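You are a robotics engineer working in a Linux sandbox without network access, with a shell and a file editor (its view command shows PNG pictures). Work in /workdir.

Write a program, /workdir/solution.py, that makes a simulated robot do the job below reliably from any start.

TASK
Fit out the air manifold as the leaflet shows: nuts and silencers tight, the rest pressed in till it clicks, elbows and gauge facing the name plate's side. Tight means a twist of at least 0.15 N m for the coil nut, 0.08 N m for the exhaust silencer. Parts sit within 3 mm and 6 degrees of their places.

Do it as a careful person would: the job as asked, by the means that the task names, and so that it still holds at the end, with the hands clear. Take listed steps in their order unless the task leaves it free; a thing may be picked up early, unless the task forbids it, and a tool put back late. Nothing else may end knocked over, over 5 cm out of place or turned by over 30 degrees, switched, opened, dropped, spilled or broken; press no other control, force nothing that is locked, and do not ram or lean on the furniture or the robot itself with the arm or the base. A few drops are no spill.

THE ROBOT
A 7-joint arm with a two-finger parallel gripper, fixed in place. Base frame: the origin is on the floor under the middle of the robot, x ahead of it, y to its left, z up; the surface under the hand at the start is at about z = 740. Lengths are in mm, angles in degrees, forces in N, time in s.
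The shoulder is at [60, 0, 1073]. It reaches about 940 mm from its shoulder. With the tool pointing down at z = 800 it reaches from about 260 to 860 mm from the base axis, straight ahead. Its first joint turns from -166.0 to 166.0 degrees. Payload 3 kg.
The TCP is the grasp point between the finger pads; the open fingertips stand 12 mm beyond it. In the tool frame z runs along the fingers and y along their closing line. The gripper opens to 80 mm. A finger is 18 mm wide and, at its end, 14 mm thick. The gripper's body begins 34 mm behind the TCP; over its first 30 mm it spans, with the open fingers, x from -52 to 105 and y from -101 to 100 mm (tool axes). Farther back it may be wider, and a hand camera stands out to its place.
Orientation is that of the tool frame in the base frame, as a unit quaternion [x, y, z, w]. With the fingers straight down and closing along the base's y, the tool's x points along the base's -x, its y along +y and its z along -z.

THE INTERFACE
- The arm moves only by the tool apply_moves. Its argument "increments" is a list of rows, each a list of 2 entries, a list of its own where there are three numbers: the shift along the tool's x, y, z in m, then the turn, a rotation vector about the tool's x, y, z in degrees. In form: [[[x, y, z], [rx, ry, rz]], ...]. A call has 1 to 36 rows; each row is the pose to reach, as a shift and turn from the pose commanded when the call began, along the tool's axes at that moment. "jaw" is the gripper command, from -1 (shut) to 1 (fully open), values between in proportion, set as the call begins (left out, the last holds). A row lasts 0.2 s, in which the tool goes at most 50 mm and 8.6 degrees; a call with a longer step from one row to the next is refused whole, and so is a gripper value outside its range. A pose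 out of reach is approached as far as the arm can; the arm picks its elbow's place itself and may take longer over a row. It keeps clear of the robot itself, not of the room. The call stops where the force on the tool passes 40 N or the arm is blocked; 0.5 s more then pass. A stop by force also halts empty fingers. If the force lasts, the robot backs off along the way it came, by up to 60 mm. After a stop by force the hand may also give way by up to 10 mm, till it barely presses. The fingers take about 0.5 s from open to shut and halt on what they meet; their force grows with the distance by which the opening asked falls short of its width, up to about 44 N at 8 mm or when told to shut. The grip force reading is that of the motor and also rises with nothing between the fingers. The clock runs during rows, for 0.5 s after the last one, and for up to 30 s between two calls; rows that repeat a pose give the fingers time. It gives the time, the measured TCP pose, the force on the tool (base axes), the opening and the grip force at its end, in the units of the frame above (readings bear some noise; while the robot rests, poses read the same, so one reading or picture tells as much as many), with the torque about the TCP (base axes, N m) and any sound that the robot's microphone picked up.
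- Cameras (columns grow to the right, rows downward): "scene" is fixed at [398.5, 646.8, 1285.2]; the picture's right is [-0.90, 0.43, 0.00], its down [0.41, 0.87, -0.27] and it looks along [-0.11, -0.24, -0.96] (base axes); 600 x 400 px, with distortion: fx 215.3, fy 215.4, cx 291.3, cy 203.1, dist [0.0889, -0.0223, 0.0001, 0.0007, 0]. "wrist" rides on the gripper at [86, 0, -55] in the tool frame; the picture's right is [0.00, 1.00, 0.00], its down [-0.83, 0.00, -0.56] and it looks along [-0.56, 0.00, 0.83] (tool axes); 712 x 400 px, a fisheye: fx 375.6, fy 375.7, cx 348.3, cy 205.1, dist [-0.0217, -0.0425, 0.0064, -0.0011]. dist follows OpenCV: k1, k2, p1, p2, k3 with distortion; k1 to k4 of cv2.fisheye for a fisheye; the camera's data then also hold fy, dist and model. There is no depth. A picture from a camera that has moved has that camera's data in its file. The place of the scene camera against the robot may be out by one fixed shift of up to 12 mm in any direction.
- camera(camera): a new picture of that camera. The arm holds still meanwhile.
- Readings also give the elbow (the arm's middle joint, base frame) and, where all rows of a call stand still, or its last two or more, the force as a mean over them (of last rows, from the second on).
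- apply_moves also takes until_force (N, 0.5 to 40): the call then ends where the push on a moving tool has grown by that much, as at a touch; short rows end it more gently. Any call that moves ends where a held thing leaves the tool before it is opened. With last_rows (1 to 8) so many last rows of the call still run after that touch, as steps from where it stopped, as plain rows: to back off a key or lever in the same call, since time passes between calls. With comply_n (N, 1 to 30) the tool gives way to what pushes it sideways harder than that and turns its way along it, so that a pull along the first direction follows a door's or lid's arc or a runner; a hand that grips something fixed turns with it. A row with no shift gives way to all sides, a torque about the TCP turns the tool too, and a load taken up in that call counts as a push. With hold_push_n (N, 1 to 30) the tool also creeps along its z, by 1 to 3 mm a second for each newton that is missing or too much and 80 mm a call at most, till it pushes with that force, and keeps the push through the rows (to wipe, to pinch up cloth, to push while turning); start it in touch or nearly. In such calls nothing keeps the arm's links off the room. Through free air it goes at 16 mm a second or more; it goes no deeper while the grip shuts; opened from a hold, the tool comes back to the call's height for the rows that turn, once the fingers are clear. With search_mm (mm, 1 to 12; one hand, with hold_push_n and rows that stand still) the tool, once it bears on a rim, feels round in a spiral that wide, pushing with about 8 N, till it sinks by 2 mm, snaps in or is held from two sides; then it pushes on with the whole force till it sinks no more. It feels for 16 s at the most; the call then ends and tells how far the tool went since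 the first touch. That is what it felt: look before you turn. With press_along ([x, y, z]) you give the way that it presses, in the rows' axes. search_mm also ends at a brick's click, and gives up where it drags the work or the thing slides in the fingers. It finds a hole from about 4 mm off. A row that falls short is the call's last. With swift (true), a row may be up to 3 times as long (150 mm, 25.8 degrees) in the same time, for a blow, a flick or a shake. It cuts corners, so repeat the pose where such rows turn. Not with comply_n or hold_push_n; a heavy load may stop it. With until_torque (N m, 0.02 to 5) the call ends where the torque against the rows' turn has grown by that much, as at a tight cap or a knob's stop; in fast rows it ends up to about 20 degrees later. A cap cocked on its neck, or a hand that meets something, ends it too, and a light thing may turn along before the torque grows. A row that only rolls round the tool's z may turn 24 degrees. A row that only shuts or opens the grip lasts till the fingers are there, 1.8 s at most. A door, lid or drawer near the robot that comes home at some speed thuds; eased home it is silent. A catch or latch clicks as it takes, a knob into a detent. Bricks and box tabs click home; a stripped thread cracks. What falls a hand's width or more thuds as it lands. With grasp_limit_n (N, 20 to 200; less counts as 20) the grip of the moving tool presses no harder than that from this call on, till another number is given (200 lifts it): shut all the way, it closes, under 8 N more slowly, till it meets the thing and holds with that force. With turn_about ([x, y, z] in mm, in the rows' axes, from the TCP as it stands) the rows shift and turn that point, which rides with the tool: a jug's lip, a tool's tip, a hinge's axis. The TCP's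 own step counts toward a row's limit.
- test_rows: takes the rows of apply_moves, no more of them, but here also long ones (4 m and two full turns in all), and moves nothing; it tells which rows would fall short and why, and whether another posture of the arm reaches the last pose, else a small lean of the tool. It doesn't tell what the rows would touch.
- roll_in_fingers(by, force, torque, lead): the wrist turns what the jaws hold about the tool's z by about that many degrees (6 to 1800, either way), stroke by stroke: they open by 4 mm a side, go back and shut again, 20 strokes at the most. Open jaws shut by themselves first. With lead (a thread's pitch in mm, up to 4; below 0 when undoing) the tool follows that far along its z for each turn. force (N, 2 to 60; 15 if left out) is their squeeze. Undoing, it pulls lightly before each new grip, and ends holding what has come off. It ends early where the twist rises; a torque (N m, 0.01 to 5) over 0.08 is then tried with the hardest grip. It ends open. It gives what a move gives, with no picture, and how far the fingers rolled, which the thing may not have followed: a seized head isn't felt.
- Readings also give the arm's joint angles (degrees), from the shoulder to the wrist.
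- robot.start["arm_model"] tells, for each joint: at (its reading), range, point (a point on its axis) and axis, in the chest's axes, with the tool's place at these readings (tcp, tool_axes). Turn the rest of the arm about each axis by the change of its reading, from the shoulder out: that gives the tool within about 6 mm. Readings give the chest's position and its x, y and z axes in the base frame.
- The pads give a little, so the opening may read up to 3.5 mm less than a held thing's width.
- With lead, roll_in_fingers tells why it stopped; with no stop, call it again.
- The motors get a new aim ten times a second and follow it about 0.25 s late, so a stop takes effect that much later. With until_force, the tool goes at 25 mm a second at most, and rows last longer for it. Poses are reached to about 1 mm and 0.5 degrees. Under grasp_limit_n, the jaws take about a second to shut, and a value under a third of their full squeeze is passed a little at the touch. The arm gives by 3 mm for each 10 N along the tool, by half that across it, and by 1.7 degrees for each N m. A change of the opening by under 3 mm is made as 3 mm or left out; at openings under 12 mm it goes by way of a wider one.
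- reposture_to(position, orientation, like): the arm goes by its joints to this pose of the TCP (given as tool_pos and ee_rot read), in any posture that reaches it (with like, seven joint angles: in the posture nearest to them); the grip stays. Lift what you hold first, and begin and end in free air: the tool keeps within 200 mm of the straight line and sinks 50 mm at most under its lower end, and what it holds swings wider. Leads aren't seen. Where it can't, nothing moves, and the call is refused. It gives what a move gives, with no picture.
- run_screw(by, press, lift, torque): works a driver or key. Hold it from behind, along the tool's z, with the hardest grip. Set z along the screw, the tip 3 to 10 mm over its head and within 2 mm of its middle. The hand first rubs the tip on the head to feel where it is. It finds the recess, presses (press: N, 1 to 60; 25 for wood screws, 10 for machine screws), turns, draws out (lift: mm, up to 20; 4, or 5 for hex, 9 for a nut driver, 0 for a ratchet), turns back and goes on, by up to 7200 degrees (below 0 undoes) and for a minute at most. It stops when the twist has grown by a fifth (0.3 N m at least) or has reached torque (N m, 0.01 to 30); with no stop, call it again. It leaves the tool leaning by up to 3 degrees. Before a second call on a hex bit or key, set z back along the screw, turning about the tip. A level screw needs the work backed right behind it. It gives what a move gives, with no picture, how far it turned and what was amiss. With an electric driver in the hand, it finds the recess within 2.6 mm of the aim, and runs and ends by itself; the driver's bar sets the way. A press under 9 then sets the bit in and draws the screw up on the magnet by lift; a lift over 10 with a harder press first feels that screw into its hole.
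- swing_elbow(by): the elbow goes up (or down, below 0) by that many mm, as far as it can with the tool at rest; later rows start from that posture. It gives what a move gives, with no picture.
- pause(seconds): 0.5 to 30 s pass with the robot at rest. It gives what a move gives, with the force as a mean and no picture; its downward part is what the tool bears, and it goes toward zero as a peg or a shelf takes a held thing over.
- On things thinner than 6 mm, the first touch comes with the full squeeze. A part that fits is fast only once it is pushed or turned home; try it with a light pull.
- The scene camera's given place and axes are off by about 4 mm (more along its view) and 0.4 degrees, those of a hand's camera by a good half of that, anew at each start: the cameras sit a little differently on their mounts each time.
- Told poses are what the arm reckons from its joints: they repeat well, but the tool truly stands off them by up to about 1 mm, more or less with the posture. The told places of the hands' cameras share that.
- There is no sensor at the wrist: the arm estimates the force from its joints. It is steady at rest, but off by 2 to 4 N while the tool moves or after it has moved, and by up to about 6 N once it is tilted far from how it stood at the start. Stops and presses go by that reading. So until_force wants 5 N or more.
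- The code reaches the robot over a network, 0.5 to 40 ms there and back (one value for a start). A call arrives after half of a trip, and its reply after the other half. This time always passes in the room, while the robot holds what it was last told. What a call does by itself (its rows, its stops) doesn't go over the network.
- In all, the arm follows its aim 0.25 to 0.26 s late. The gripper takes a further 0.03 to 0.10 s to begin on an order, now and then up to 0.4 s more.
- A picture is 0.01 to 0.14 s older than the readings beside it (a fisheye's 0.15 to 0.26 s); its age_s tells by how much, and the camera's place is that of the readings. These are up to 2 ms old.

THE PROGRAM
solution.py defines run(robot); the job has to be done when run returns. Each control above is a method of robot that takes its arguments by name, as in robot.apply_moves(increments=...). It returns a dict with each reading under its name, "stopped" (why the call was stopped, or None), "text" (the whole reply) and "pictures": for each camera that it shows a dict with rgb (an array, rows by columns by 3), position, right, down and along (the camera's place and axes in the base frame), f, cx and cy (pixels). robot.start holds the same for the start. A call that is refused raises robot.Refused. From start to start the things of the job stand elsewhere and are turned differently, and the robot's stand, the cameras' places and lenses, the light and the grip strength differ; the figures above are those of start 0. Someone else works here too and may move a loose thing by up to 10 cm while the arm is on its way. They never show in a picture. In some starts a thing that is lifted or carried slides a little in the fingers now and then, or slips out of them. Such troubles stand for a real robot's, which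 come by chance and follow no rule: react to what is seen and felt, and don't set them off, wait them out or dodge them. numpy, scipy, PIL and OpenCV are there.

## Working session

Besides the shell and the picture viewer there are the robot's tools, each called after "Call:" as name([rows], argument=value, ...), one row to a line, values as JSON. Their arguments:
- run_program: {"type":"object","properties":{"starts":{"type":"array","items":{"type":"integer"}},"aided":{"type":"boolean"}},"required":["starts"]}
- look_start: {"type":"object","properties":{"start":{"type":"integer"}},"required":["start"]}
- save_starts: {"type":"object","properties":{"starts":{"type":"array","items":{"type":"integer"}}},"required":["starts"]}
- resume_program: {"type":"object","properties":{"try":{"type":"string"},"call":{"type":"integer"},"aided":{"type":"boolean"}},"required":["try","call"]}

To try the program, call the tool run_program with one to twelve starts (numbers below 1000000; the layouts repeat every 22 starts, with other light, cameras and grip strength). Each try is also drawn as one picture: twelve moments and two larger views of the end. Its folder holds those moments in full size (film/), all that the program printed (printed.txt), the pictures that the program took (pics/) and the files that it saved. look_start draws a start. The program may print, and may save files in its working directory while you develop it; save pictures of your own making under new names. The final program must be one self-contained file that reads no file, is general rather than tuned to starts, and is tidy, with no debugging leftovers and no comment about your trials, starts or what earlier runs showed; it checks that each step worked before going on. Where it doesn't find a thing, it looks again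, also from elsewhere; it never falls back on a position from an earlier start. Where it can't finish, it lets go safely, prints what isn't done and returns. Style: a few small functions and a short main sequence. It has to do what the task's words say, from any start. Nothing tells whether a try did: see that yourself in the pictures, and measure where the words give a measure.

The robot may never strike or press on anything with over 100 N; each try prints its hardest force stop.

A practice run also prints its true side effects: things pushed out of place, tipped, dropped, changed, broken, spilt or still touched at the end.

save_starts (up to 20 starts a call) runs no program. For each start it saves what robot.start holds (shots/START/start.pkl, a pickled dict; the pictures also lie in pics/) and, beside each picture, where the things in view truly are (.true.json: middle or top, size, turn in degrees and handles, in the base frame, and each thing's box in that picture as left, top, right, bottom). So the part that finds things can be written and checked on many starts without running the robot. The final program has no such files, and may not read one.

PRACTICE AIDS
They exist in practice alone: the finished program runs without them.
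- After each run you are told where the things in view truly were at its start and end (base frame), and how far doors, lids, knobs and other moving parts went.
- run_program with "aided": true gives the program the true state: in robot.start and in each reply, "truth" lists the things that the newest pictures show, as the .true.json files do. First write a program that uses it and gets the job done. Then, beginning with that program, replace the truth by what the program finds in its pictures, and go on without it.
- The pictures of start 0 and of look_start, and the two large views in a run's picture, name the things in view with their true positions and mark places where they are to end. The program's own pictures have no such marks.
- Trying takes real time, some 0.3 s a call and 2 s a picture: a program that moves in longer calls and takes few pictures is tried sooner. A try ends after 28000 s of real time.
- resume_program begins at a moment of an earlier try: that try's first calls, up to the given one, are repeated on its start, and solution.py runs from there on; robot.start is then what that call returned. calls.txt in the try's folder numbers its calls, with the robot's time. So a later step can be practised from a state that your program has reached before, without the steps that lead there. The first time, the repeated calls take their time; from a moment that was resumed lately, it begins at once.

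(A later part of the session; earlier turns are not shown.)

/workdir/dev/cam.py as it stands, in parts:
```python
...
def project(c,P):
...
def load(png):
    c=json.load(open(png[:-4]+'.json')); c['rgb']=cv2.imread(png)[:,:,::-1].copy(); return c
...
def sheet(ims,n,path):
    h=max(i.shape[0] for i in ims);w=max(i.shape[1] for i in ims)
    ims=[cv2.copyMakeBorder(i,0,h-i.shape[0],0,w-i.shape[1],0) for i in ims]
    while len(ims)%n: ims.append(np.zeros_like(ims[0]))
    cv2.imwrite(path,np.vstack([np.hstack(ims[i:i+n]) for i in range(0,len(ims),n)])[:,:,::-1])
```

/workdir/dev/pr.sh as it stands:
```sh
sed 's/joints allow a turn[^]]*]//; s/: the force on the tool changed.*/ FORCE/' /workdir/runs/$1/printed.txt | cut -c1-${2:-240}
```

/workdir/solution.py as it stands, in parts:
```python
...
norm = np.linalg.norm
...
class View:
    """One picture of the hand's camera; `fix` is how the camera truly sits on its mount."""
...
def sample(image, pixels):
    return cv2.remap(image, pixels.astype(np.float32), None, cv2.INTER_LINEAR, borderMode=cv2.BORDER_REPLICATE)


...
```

```bash
cd /workdir; sh dev/pr.sh 012_start2 150 | grep -v '^go\|^move\|truth \[\]' | sed -n '5,70p'; cd dev; python -c "
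from cam import *
ims=[pickle.load(open(f'../runs/012_start2/{p}_{n}.pkl','rb'))['pictures']['wrist']['rgb'][100:,200:500] for p in ('plug','elbow','gauge') for n in 'pre held hover stood pre2 hover2 done'.split()]
sheet(ims,7,'/tmp/a.png')"
```

```text
jaw 38 t 19.3 [579.3, 118.9, 798.2] F [-0.7, -0.3, 0.9] T [0.09, -0.2, 0.05] gap 38.1 0.1 
jaw 43 t 23.7 [352.1, -129.8, 877.4] F [0.5, -1.9, -0.5] T [0.28, 0.04, -0.15] gap 43.1 0.0 
jaw 0 t 28.7 [352.3, -129.4, 757.8] F [-0.5, -0.1, 0.5] T [0.02, 0.0, 0.0] gap 30.5 40.0 
   truth [([346.0, -132.0, 873.0], -80.0, 90)]
(array([-45.1,  50.7,   4.3,  97.9,  56.4,  77.3,  31. ]), array([ 485. , -376.4,  926.1]))
   truth [([582.0, -241.0, 777.0], -110.0, 0)]
down t 42.4 [580.9, -246.0, 780.3] F [1.9, -0.3, 2.8] T [-0.11, 0.07, 0.22] gap 30.5 39.7  | stopped in row 4 FORCE
   truth [([582.0, -242.0, 773.0], -109.0, 0)]
jaw 41 t 44.3 [581.5, -245.0, 780.4] F [0.9, -0.4, 2.9] T [-0.12, 0.0, 0.05] gap 40.6 0.0 
jaw 38 t 49.6 [585.0, -242.3, 900.3] F [-0.4, -0.1, -0.4] T [0.09, -0.07, -0.1] gap 37.5 0.1 
   truth [([588.0, -243.0, 765.0], -110.0, 0)]
jaw 0 t 55.0 [584.7, -241.7, 780.0] F [-0.6, -0.4, 0.5] T [0.03, -0.13, 0.04] gap 25.2 40.5 
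   truth [([588.0, -243.0, 886.0], -110.0, 0)]
   truth [([606.0, 119.0, 810.0], 90.0, 0)]
down t 65.8 [610.3, 119.5, 823.2] F [-0.3, -0.3, 1.3] T [0.1, -0.1, 0.01] gap 25.2 40.0  | stopped in row 3 FORCE
   above seat 11.200000000000045
   truth [([607.0, 119.0, 809.0], 90.0, 0)]
push8 t 69.2 [610.6, 119.6, 823.2] F [-3.3, -1.2, 9.6] T [0.08, 0.09, 0.03] gap 25.2 40.2 
push14 t 71.5 [610.7, 119.6, 823.1] F [-4.5, -1.5, 13.5] T [0.07, 0.17, 0.03] gap 25.2 40.4 
push20 t 73.8 [611.0, 119.5, 823.3] F [-6.5, -1.9, 19.9] T [0.06, 0.32, 0.02] gap 25.2 39.9 
push26 t 76.1 [612.6, 119.3, 819.8] F [-1.4, -2.3, 24.3] T [0.02, 0.4, 0.08] gap 25.2 39.8 
push30 t 78.4 [612.8, 119.3, 819.7] F [-3.1, -1.2, 32.0] T [0.02, 0.57, 0.06] gap 25.2 40.3 
   truth [([607.0, 119.0, 807.0], 90.0, 9)]
jaw 32 t 81.3 [612.7, 119.2, 819.6] F [-0.5, 1.0, -0.1] T [-0.02, -0.08, -0.06] gap 32.2 0.0 
jaw 42 t 92.1 [336.6, 470.1, 875.8] F [0.9, -0.1, -0.2] T [0.13, 0.04, -0.04] gap 42.3 0.0 
jaw 0 t 97.6 [337.0, 470.2, 766.9] F [1.5, -0.2, 1.3] T [0.16, 0.27, -0.17] gap 0.0 29.6 
(array([ 69.5,  53.9,  -5. ,  91. , -67.2,  70.4, -38. ]), array([304.8, 539.8, 927.6]))
down t 109.3 [468.6, 507.7, 780.3] F [5.3, 0.9, 2.2] T [0.34, 0.59, -0.45] gap 0.0 28.8 
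jaw 40 t 111.4 [468.5, 507.7, 780.5] F [5.3, 0.9, 2.2] T [0.34, 0.59, -0.45] gap 40.0 0.1 
jaw 26 t 117.2 [479.6, 507.0, 901.0] F [0.7, 0.0, 1.6] T [0.06, -0.06, -0.13] gap 26.0 0.1 
jaw 0 t 122.6 [479.2, 507.3, 780.4] F [-0.4, -0.2, 0.3] T [0.01, -0.06, -0.01] gap 0.0 31.0 
down t 131.5 [536.4, 135.7, 793.3] F [0.2, 0.5, -0.2] T [-0.04, -0.09, -0.09] gap 0.0 31.2 
   above seat -1.7000000000000455
push8 t 134.8 [536.2, 135.9, 786.3] F [-2.8, -0.5, 6.6] T [0.13, -0.25, -0.01] gap 0.0 30.6 
push14 t 137.2 [536.2, 135.9, 786.3] F [-5.4, -1.4, 13.7] T [0.12, -0.17, -0.02] gap 0.0 31.2 
push20 t 139.5 [536.2, 135.9, 786.3] F [-7.9, -2.1, 20.9] T [0.1, -0.11, -0.02] gap 0.0 31.3 
push26 t 141.8 [536.2, 135.9, 786.3] F [-9.5, -2.6, 26.0] T [0.09, -0.05, -0.01] gap 0.0 31.0 
push30 t 144.1 [536.2, 135.9, 786.3] F [-11.3, -3.2, 31.1] T [0.08, -0.01, -0.03] gap 0.0 30.9 
jaw 20 t 146.6 [536.6, 136.3, 786.3] F [-1.8, 0.2, 3.3] T [0.03, -0.19, -0.04] gap 20.2 0.7 
jaw 53 t 152.8 [662.8, 387.1, 876.9] F [-0.4, 0.3, 0.5] T [0.02, -0.13, 0.02] gap 52.9 0.1 
jaw 0 t 158.6 [662.0, 387.3, 762.8] F [-1.6, 0.2, 1.8] T [-0.09, -0.23, -0.09] gap 38.9 39.7 
(array([ 70.1,  52.7,  -6.1,  90.4, -66.2,  70.4, -40. ]), array([309.1, 543.9, 942.8]))
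down t 168.7 [474.9, 514.1, 809.1] F [2.3, -0.2, 1.7] T [0.33, 0.41, -0.23] gap 38.9 40.4  | stopped in row 4 FORCE
jaw 51 t 170.4 [475.8, 513.3, 809.0] F [3.0, -0.3, 0.2] T [0.3, 0.36, -0.25] gap 50.7 0.0 
jaw 32 t 176.2 [480.8, 509.9, 917.9] F [-0.9, 0.5, -0.5] T [-0.04, -0.07, 0.06] gap 31.9 0.0 
jaw 0 t 181.6 [480.9, 509.7, 797.9] F [0.2, -0.1, 2.1] T [0.09, -0.14, -0.05] gap 19.9 39.6 
down t 192.2 [565.7, 236.8, 811.1] F [-1.1, 1.2, 2.3] T [-0.09, -0.02, 0.01] gap 19.9 39.9 
   above seat -0.8999999999999773
push8 t 195.6 [565.4, 236.8, 810.6] F [-5.0, 0.3, 8.8] T [-0.04, 0.18, 0.04] gap 19.9 40.4 
push14 t 197.9 [565.6, 236.9, 810.5] F [-5.8, 0.1, 12.3] T [-0.06, 0.17, 0.04] gap 19.9 40.1 
push20 t 200.2 [565.7, 236.5, 799.3] F [-7.9, -3.2, 19.9] T [-0.02, -0.15, -0.04] gap 20.2 40.4 
push26 t 202.5 [565.2, 236.9, 798.5] F [-12.7, -1.6, 25.0] T [-0.2, -0.09, -0.13] gap 20.2 39.6  | heard: snap
push30 t 204.8 [565.3, 236.9, 798.4] F [-14.4, -2.2, 29.6] T [-0.19, -0.07, -0.17] gap 20.2 40.4 
jaw 26 t 207.6 [565.3, 236.9, 798.3] F [-1.0, 1.8, 0.2] T [-0.11, -0.26, -0.04] gap 26.0 0.1 
```

View /tmp/a.png

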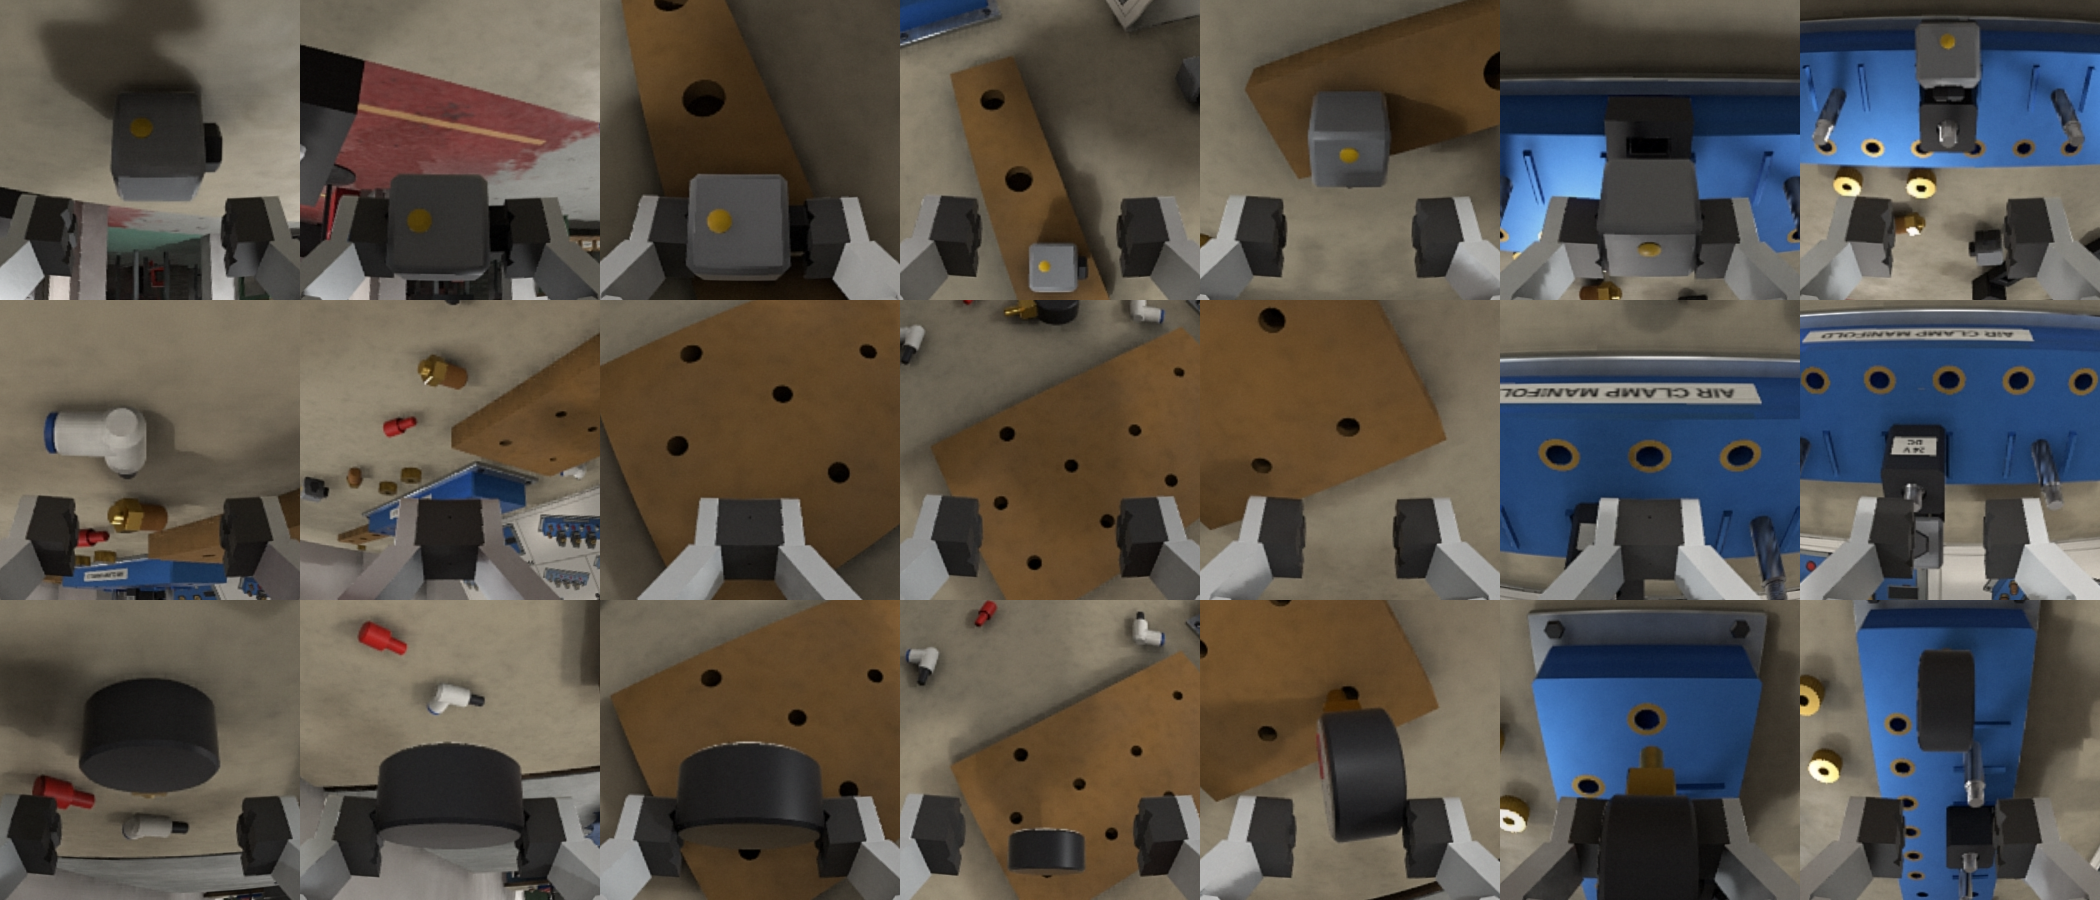

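```bash
cd /workdir/dev
stat -c '%y %n' ../runs/012_start2/solution.py ../runs/012_start2/film.png ../solution.py ../runs/012_start2/*pre.pkl; cat > data.py <<'E'
import glob,pickle,json,os
from cam import load,sheet
def pics(run): return [load(f) for f in sorted(glob.glob(f'../runs/{run}/pics/*wrist.png'))]
E
python - <<'E'
for f in ('a_geometry','b_shapes','c_view'): exec(open(f'src/{f}.py').read())
from data import *
np.set_printoptions(precision=2,suppress=True,linewidth=200)
ims=[]
for s in range(22,33):
    V=[View(p) for p in pics(f'008_start{s}')[1:]]
    g=np.stack(np.meshgrid(np.arange(-200,1200,3.),np.arange(1100,-700,-3.),[740.]),-1)[:,:,0]
    best=np.zeros(g.shape[:2]); im=np.zeros(g.shape)
    for v in V:
        px=v.project(g); ok=(px[...,0]>40)&(px[...,0]<670)&(px[...,1]>0)&(px[...,1]<np.where(abs(px[...,0]-348)<150,290,360))
        w=ok/norm(g-v.eye,axis=-1); m=w>best; best[m]=w[m]; im[m]=sample(v.rgb,px)[m]
    ims.append(im.astype(np.uint8))
sheet(ims[:8],4,'/tmp/a.png')
E
```

```text
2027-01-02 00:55:45.072369461 +0000 ../runs/012_start2/solution.py
1970-01-01 00:00:00.000000000 +0000 ../runs/012_start2/film.png
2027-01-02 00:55:35.382914921 +0000 ../solution.py
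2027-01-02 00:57:03.002236361 +0000 ../runs/012_start2/elbow_pre.pkl
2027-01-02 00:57:52.258773412 +0000 ../runs/012_start2/gauge_pre.pkl
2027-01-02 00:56:02.901083664 +0000 ../runs/012_start2/plug_pre.pkl
```

View /tmp/a.png

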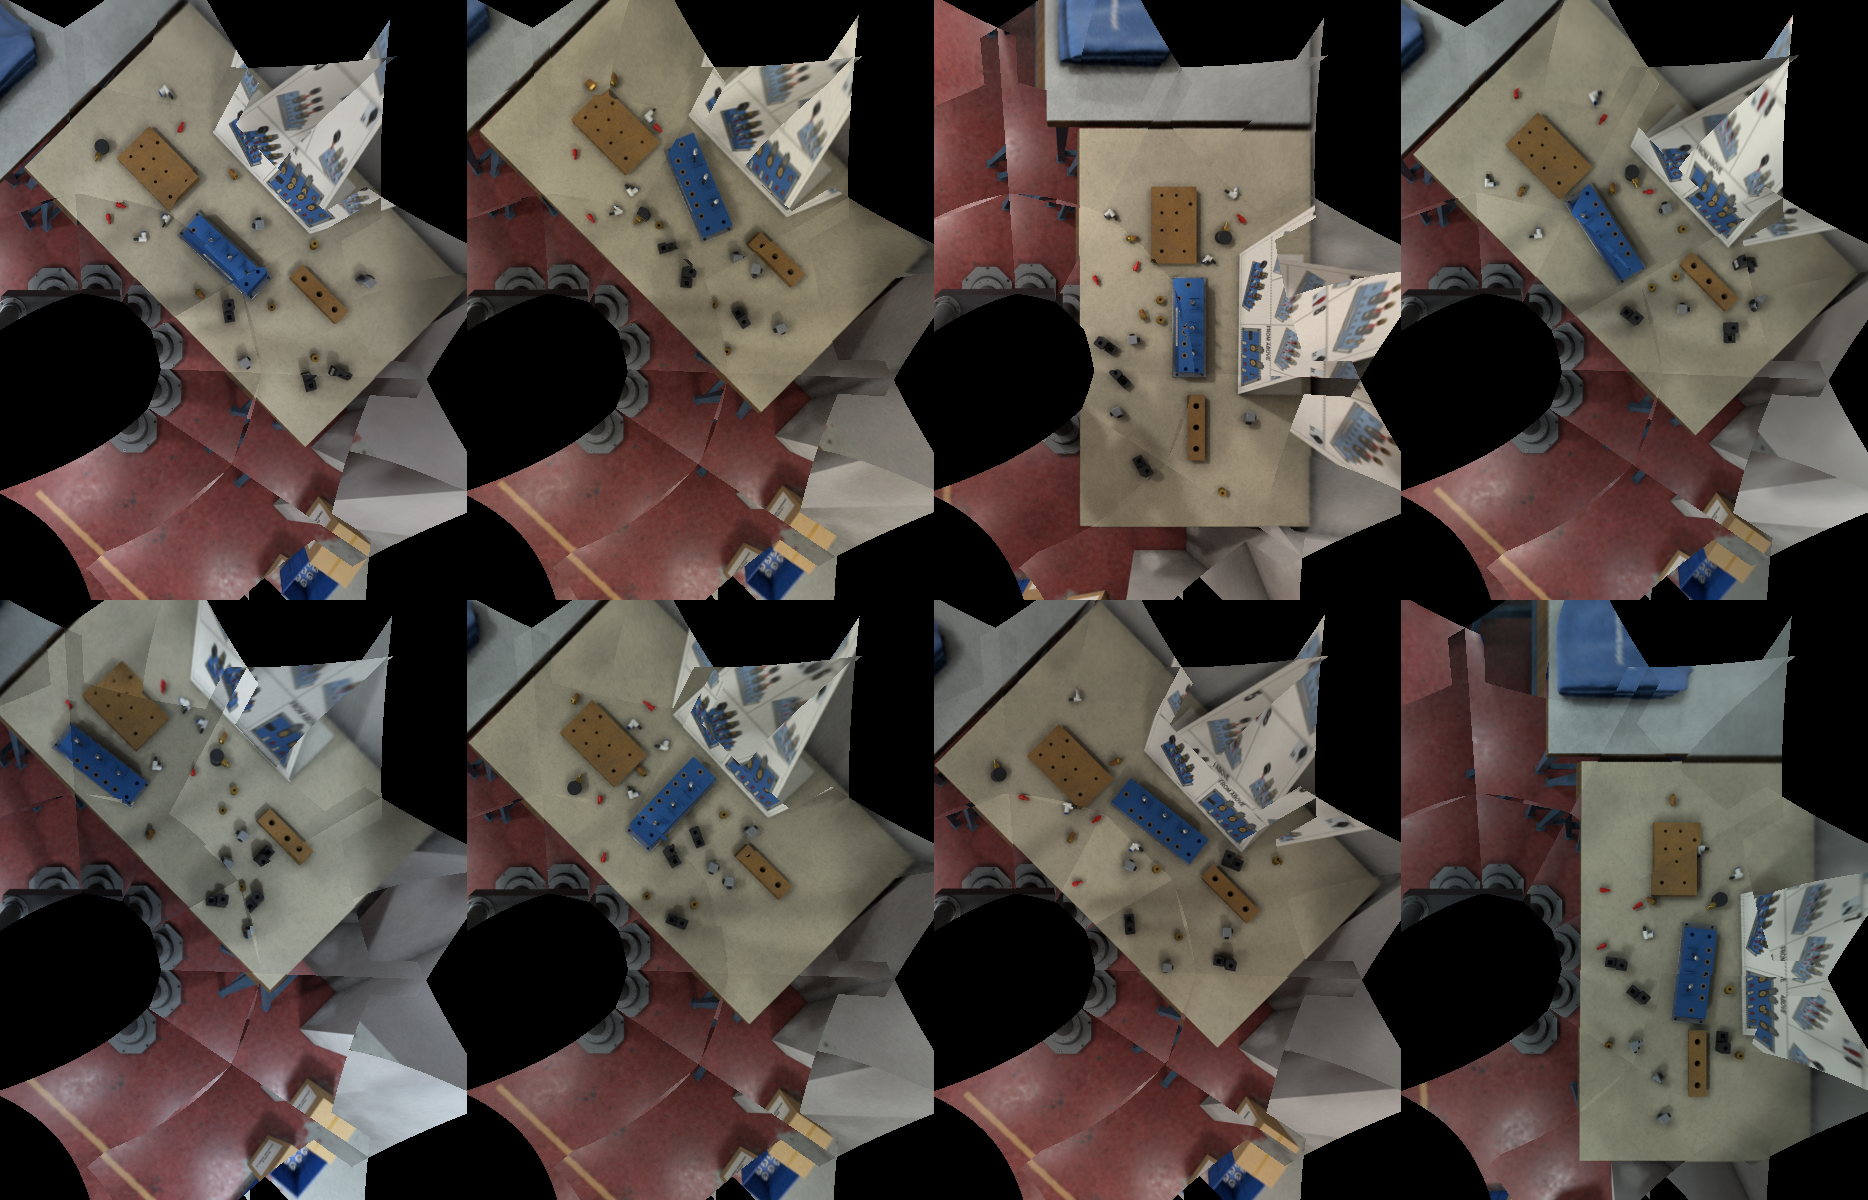

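```bash
cd /workdir/runs; for d in 008_start*; do echo $d $(stat -c '%y' $d/solution.py | cut -c12-19) $(stat -c '%y' $d/printed.txt $d/calls.txt $d| cut -c12-19); done; nproc; free -g | head -2
```

```text
008_start22 00:36:17 00:36:18 00:00:00 00:36:51
008_start23 00:36:04 00:36:05 00:00:00 00:36:38
008_start24 00:36:17 00:36:18 00:00:00 00:36:50
008_start25 00:35:51 00:35:51 00:00:00 00:36:27
008_start26 00:36:18 00:36:18 00:00:00 00:36:52
008_start27 00:36:03 00:36:04 00:00:00 00:36:38
008_start28 00:36:04 00:36:04 00:00:00 00:36:38
008_start29 00:35:51 00:35:51 00:00:00 00:36:28
008_start30 00:36:04 00:36:05 00:00:00 00:36:38
008_start31 00:35:51 00:35:51 00:00:00 00:36:28
008_start32 00:35:51 00:35:52 00:00:00 00:36:26
2
               total        used        free      shared  buff/cache   available
Mem:               3           0           3           0           0           3
```

```bash
cd /workdir/dev; cat > t_col.py <<'E'
for f in ('a_geometry','b_shapes','c_view'): exec(open(f'src/{f}.py').read())
from data import *
ims=[]
for s in (22,26,29,31):
    P=pics(f'008_start{s}')[1:]
    for k in (2,9):
        rgb=cv2.GaussianBlur(P[k]['rgb'].astype(np.float32),(0,0),.7); L=np.log(rgb+6)
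        a=L[...,0]-L[...,2]; b=L[...,1]-(L[...,0]+L[...,2])/2; I=np.log(rgb.mean(2)+6)
        t=np.array([.25,.08])
        for sg in (.1,.08,.05,.04,.04):
            w=np.exp(-((a-t[0])**2+4*(b-t[1])**2)/2/sg**2); t=np.array([(w*a).sum(),(w*b).sum()])/w.sum()
        i0=np.median(I[w>.5]); print(s,k,t.round(3),np.exp(i0).round(),(w>.5).mean().round(2))
        c=np.stack([(a-t[0])*250+128,(b-t[1])*600+128,(I-i0)*100+160],-1).clip(0,255).astype(np.uint8)
        if k==2 or s==22: ims+=[P[k]['rgb'],cv2.applyColorMap(c[...,0],cv2.COLORMAP_JET)[...,::-1],cv2.applyColorMap(c[...,1],cv2.COLORMAP_JET)[...,::-1]]
sheet(ims[:12],3,'/tmp/a.png')
E
python t_col.py
```

```text
22 2 [0.159 0.041] 129.0 0.53
22 9 [0.163 0.042] 136.0 0.5
26 2 [0.061 0.051] 110.0 0.47
26 9 [0.06  0.046] 134.0 0.62
29 2 [0.123 0.078] 123.0 0.35
29 9 [0.118 0.078] 126.0 0.43
31 2 [0.041 0.019] 143.0 0.6
31 9 [0.042 0.02 ] 134.0 0.5
```

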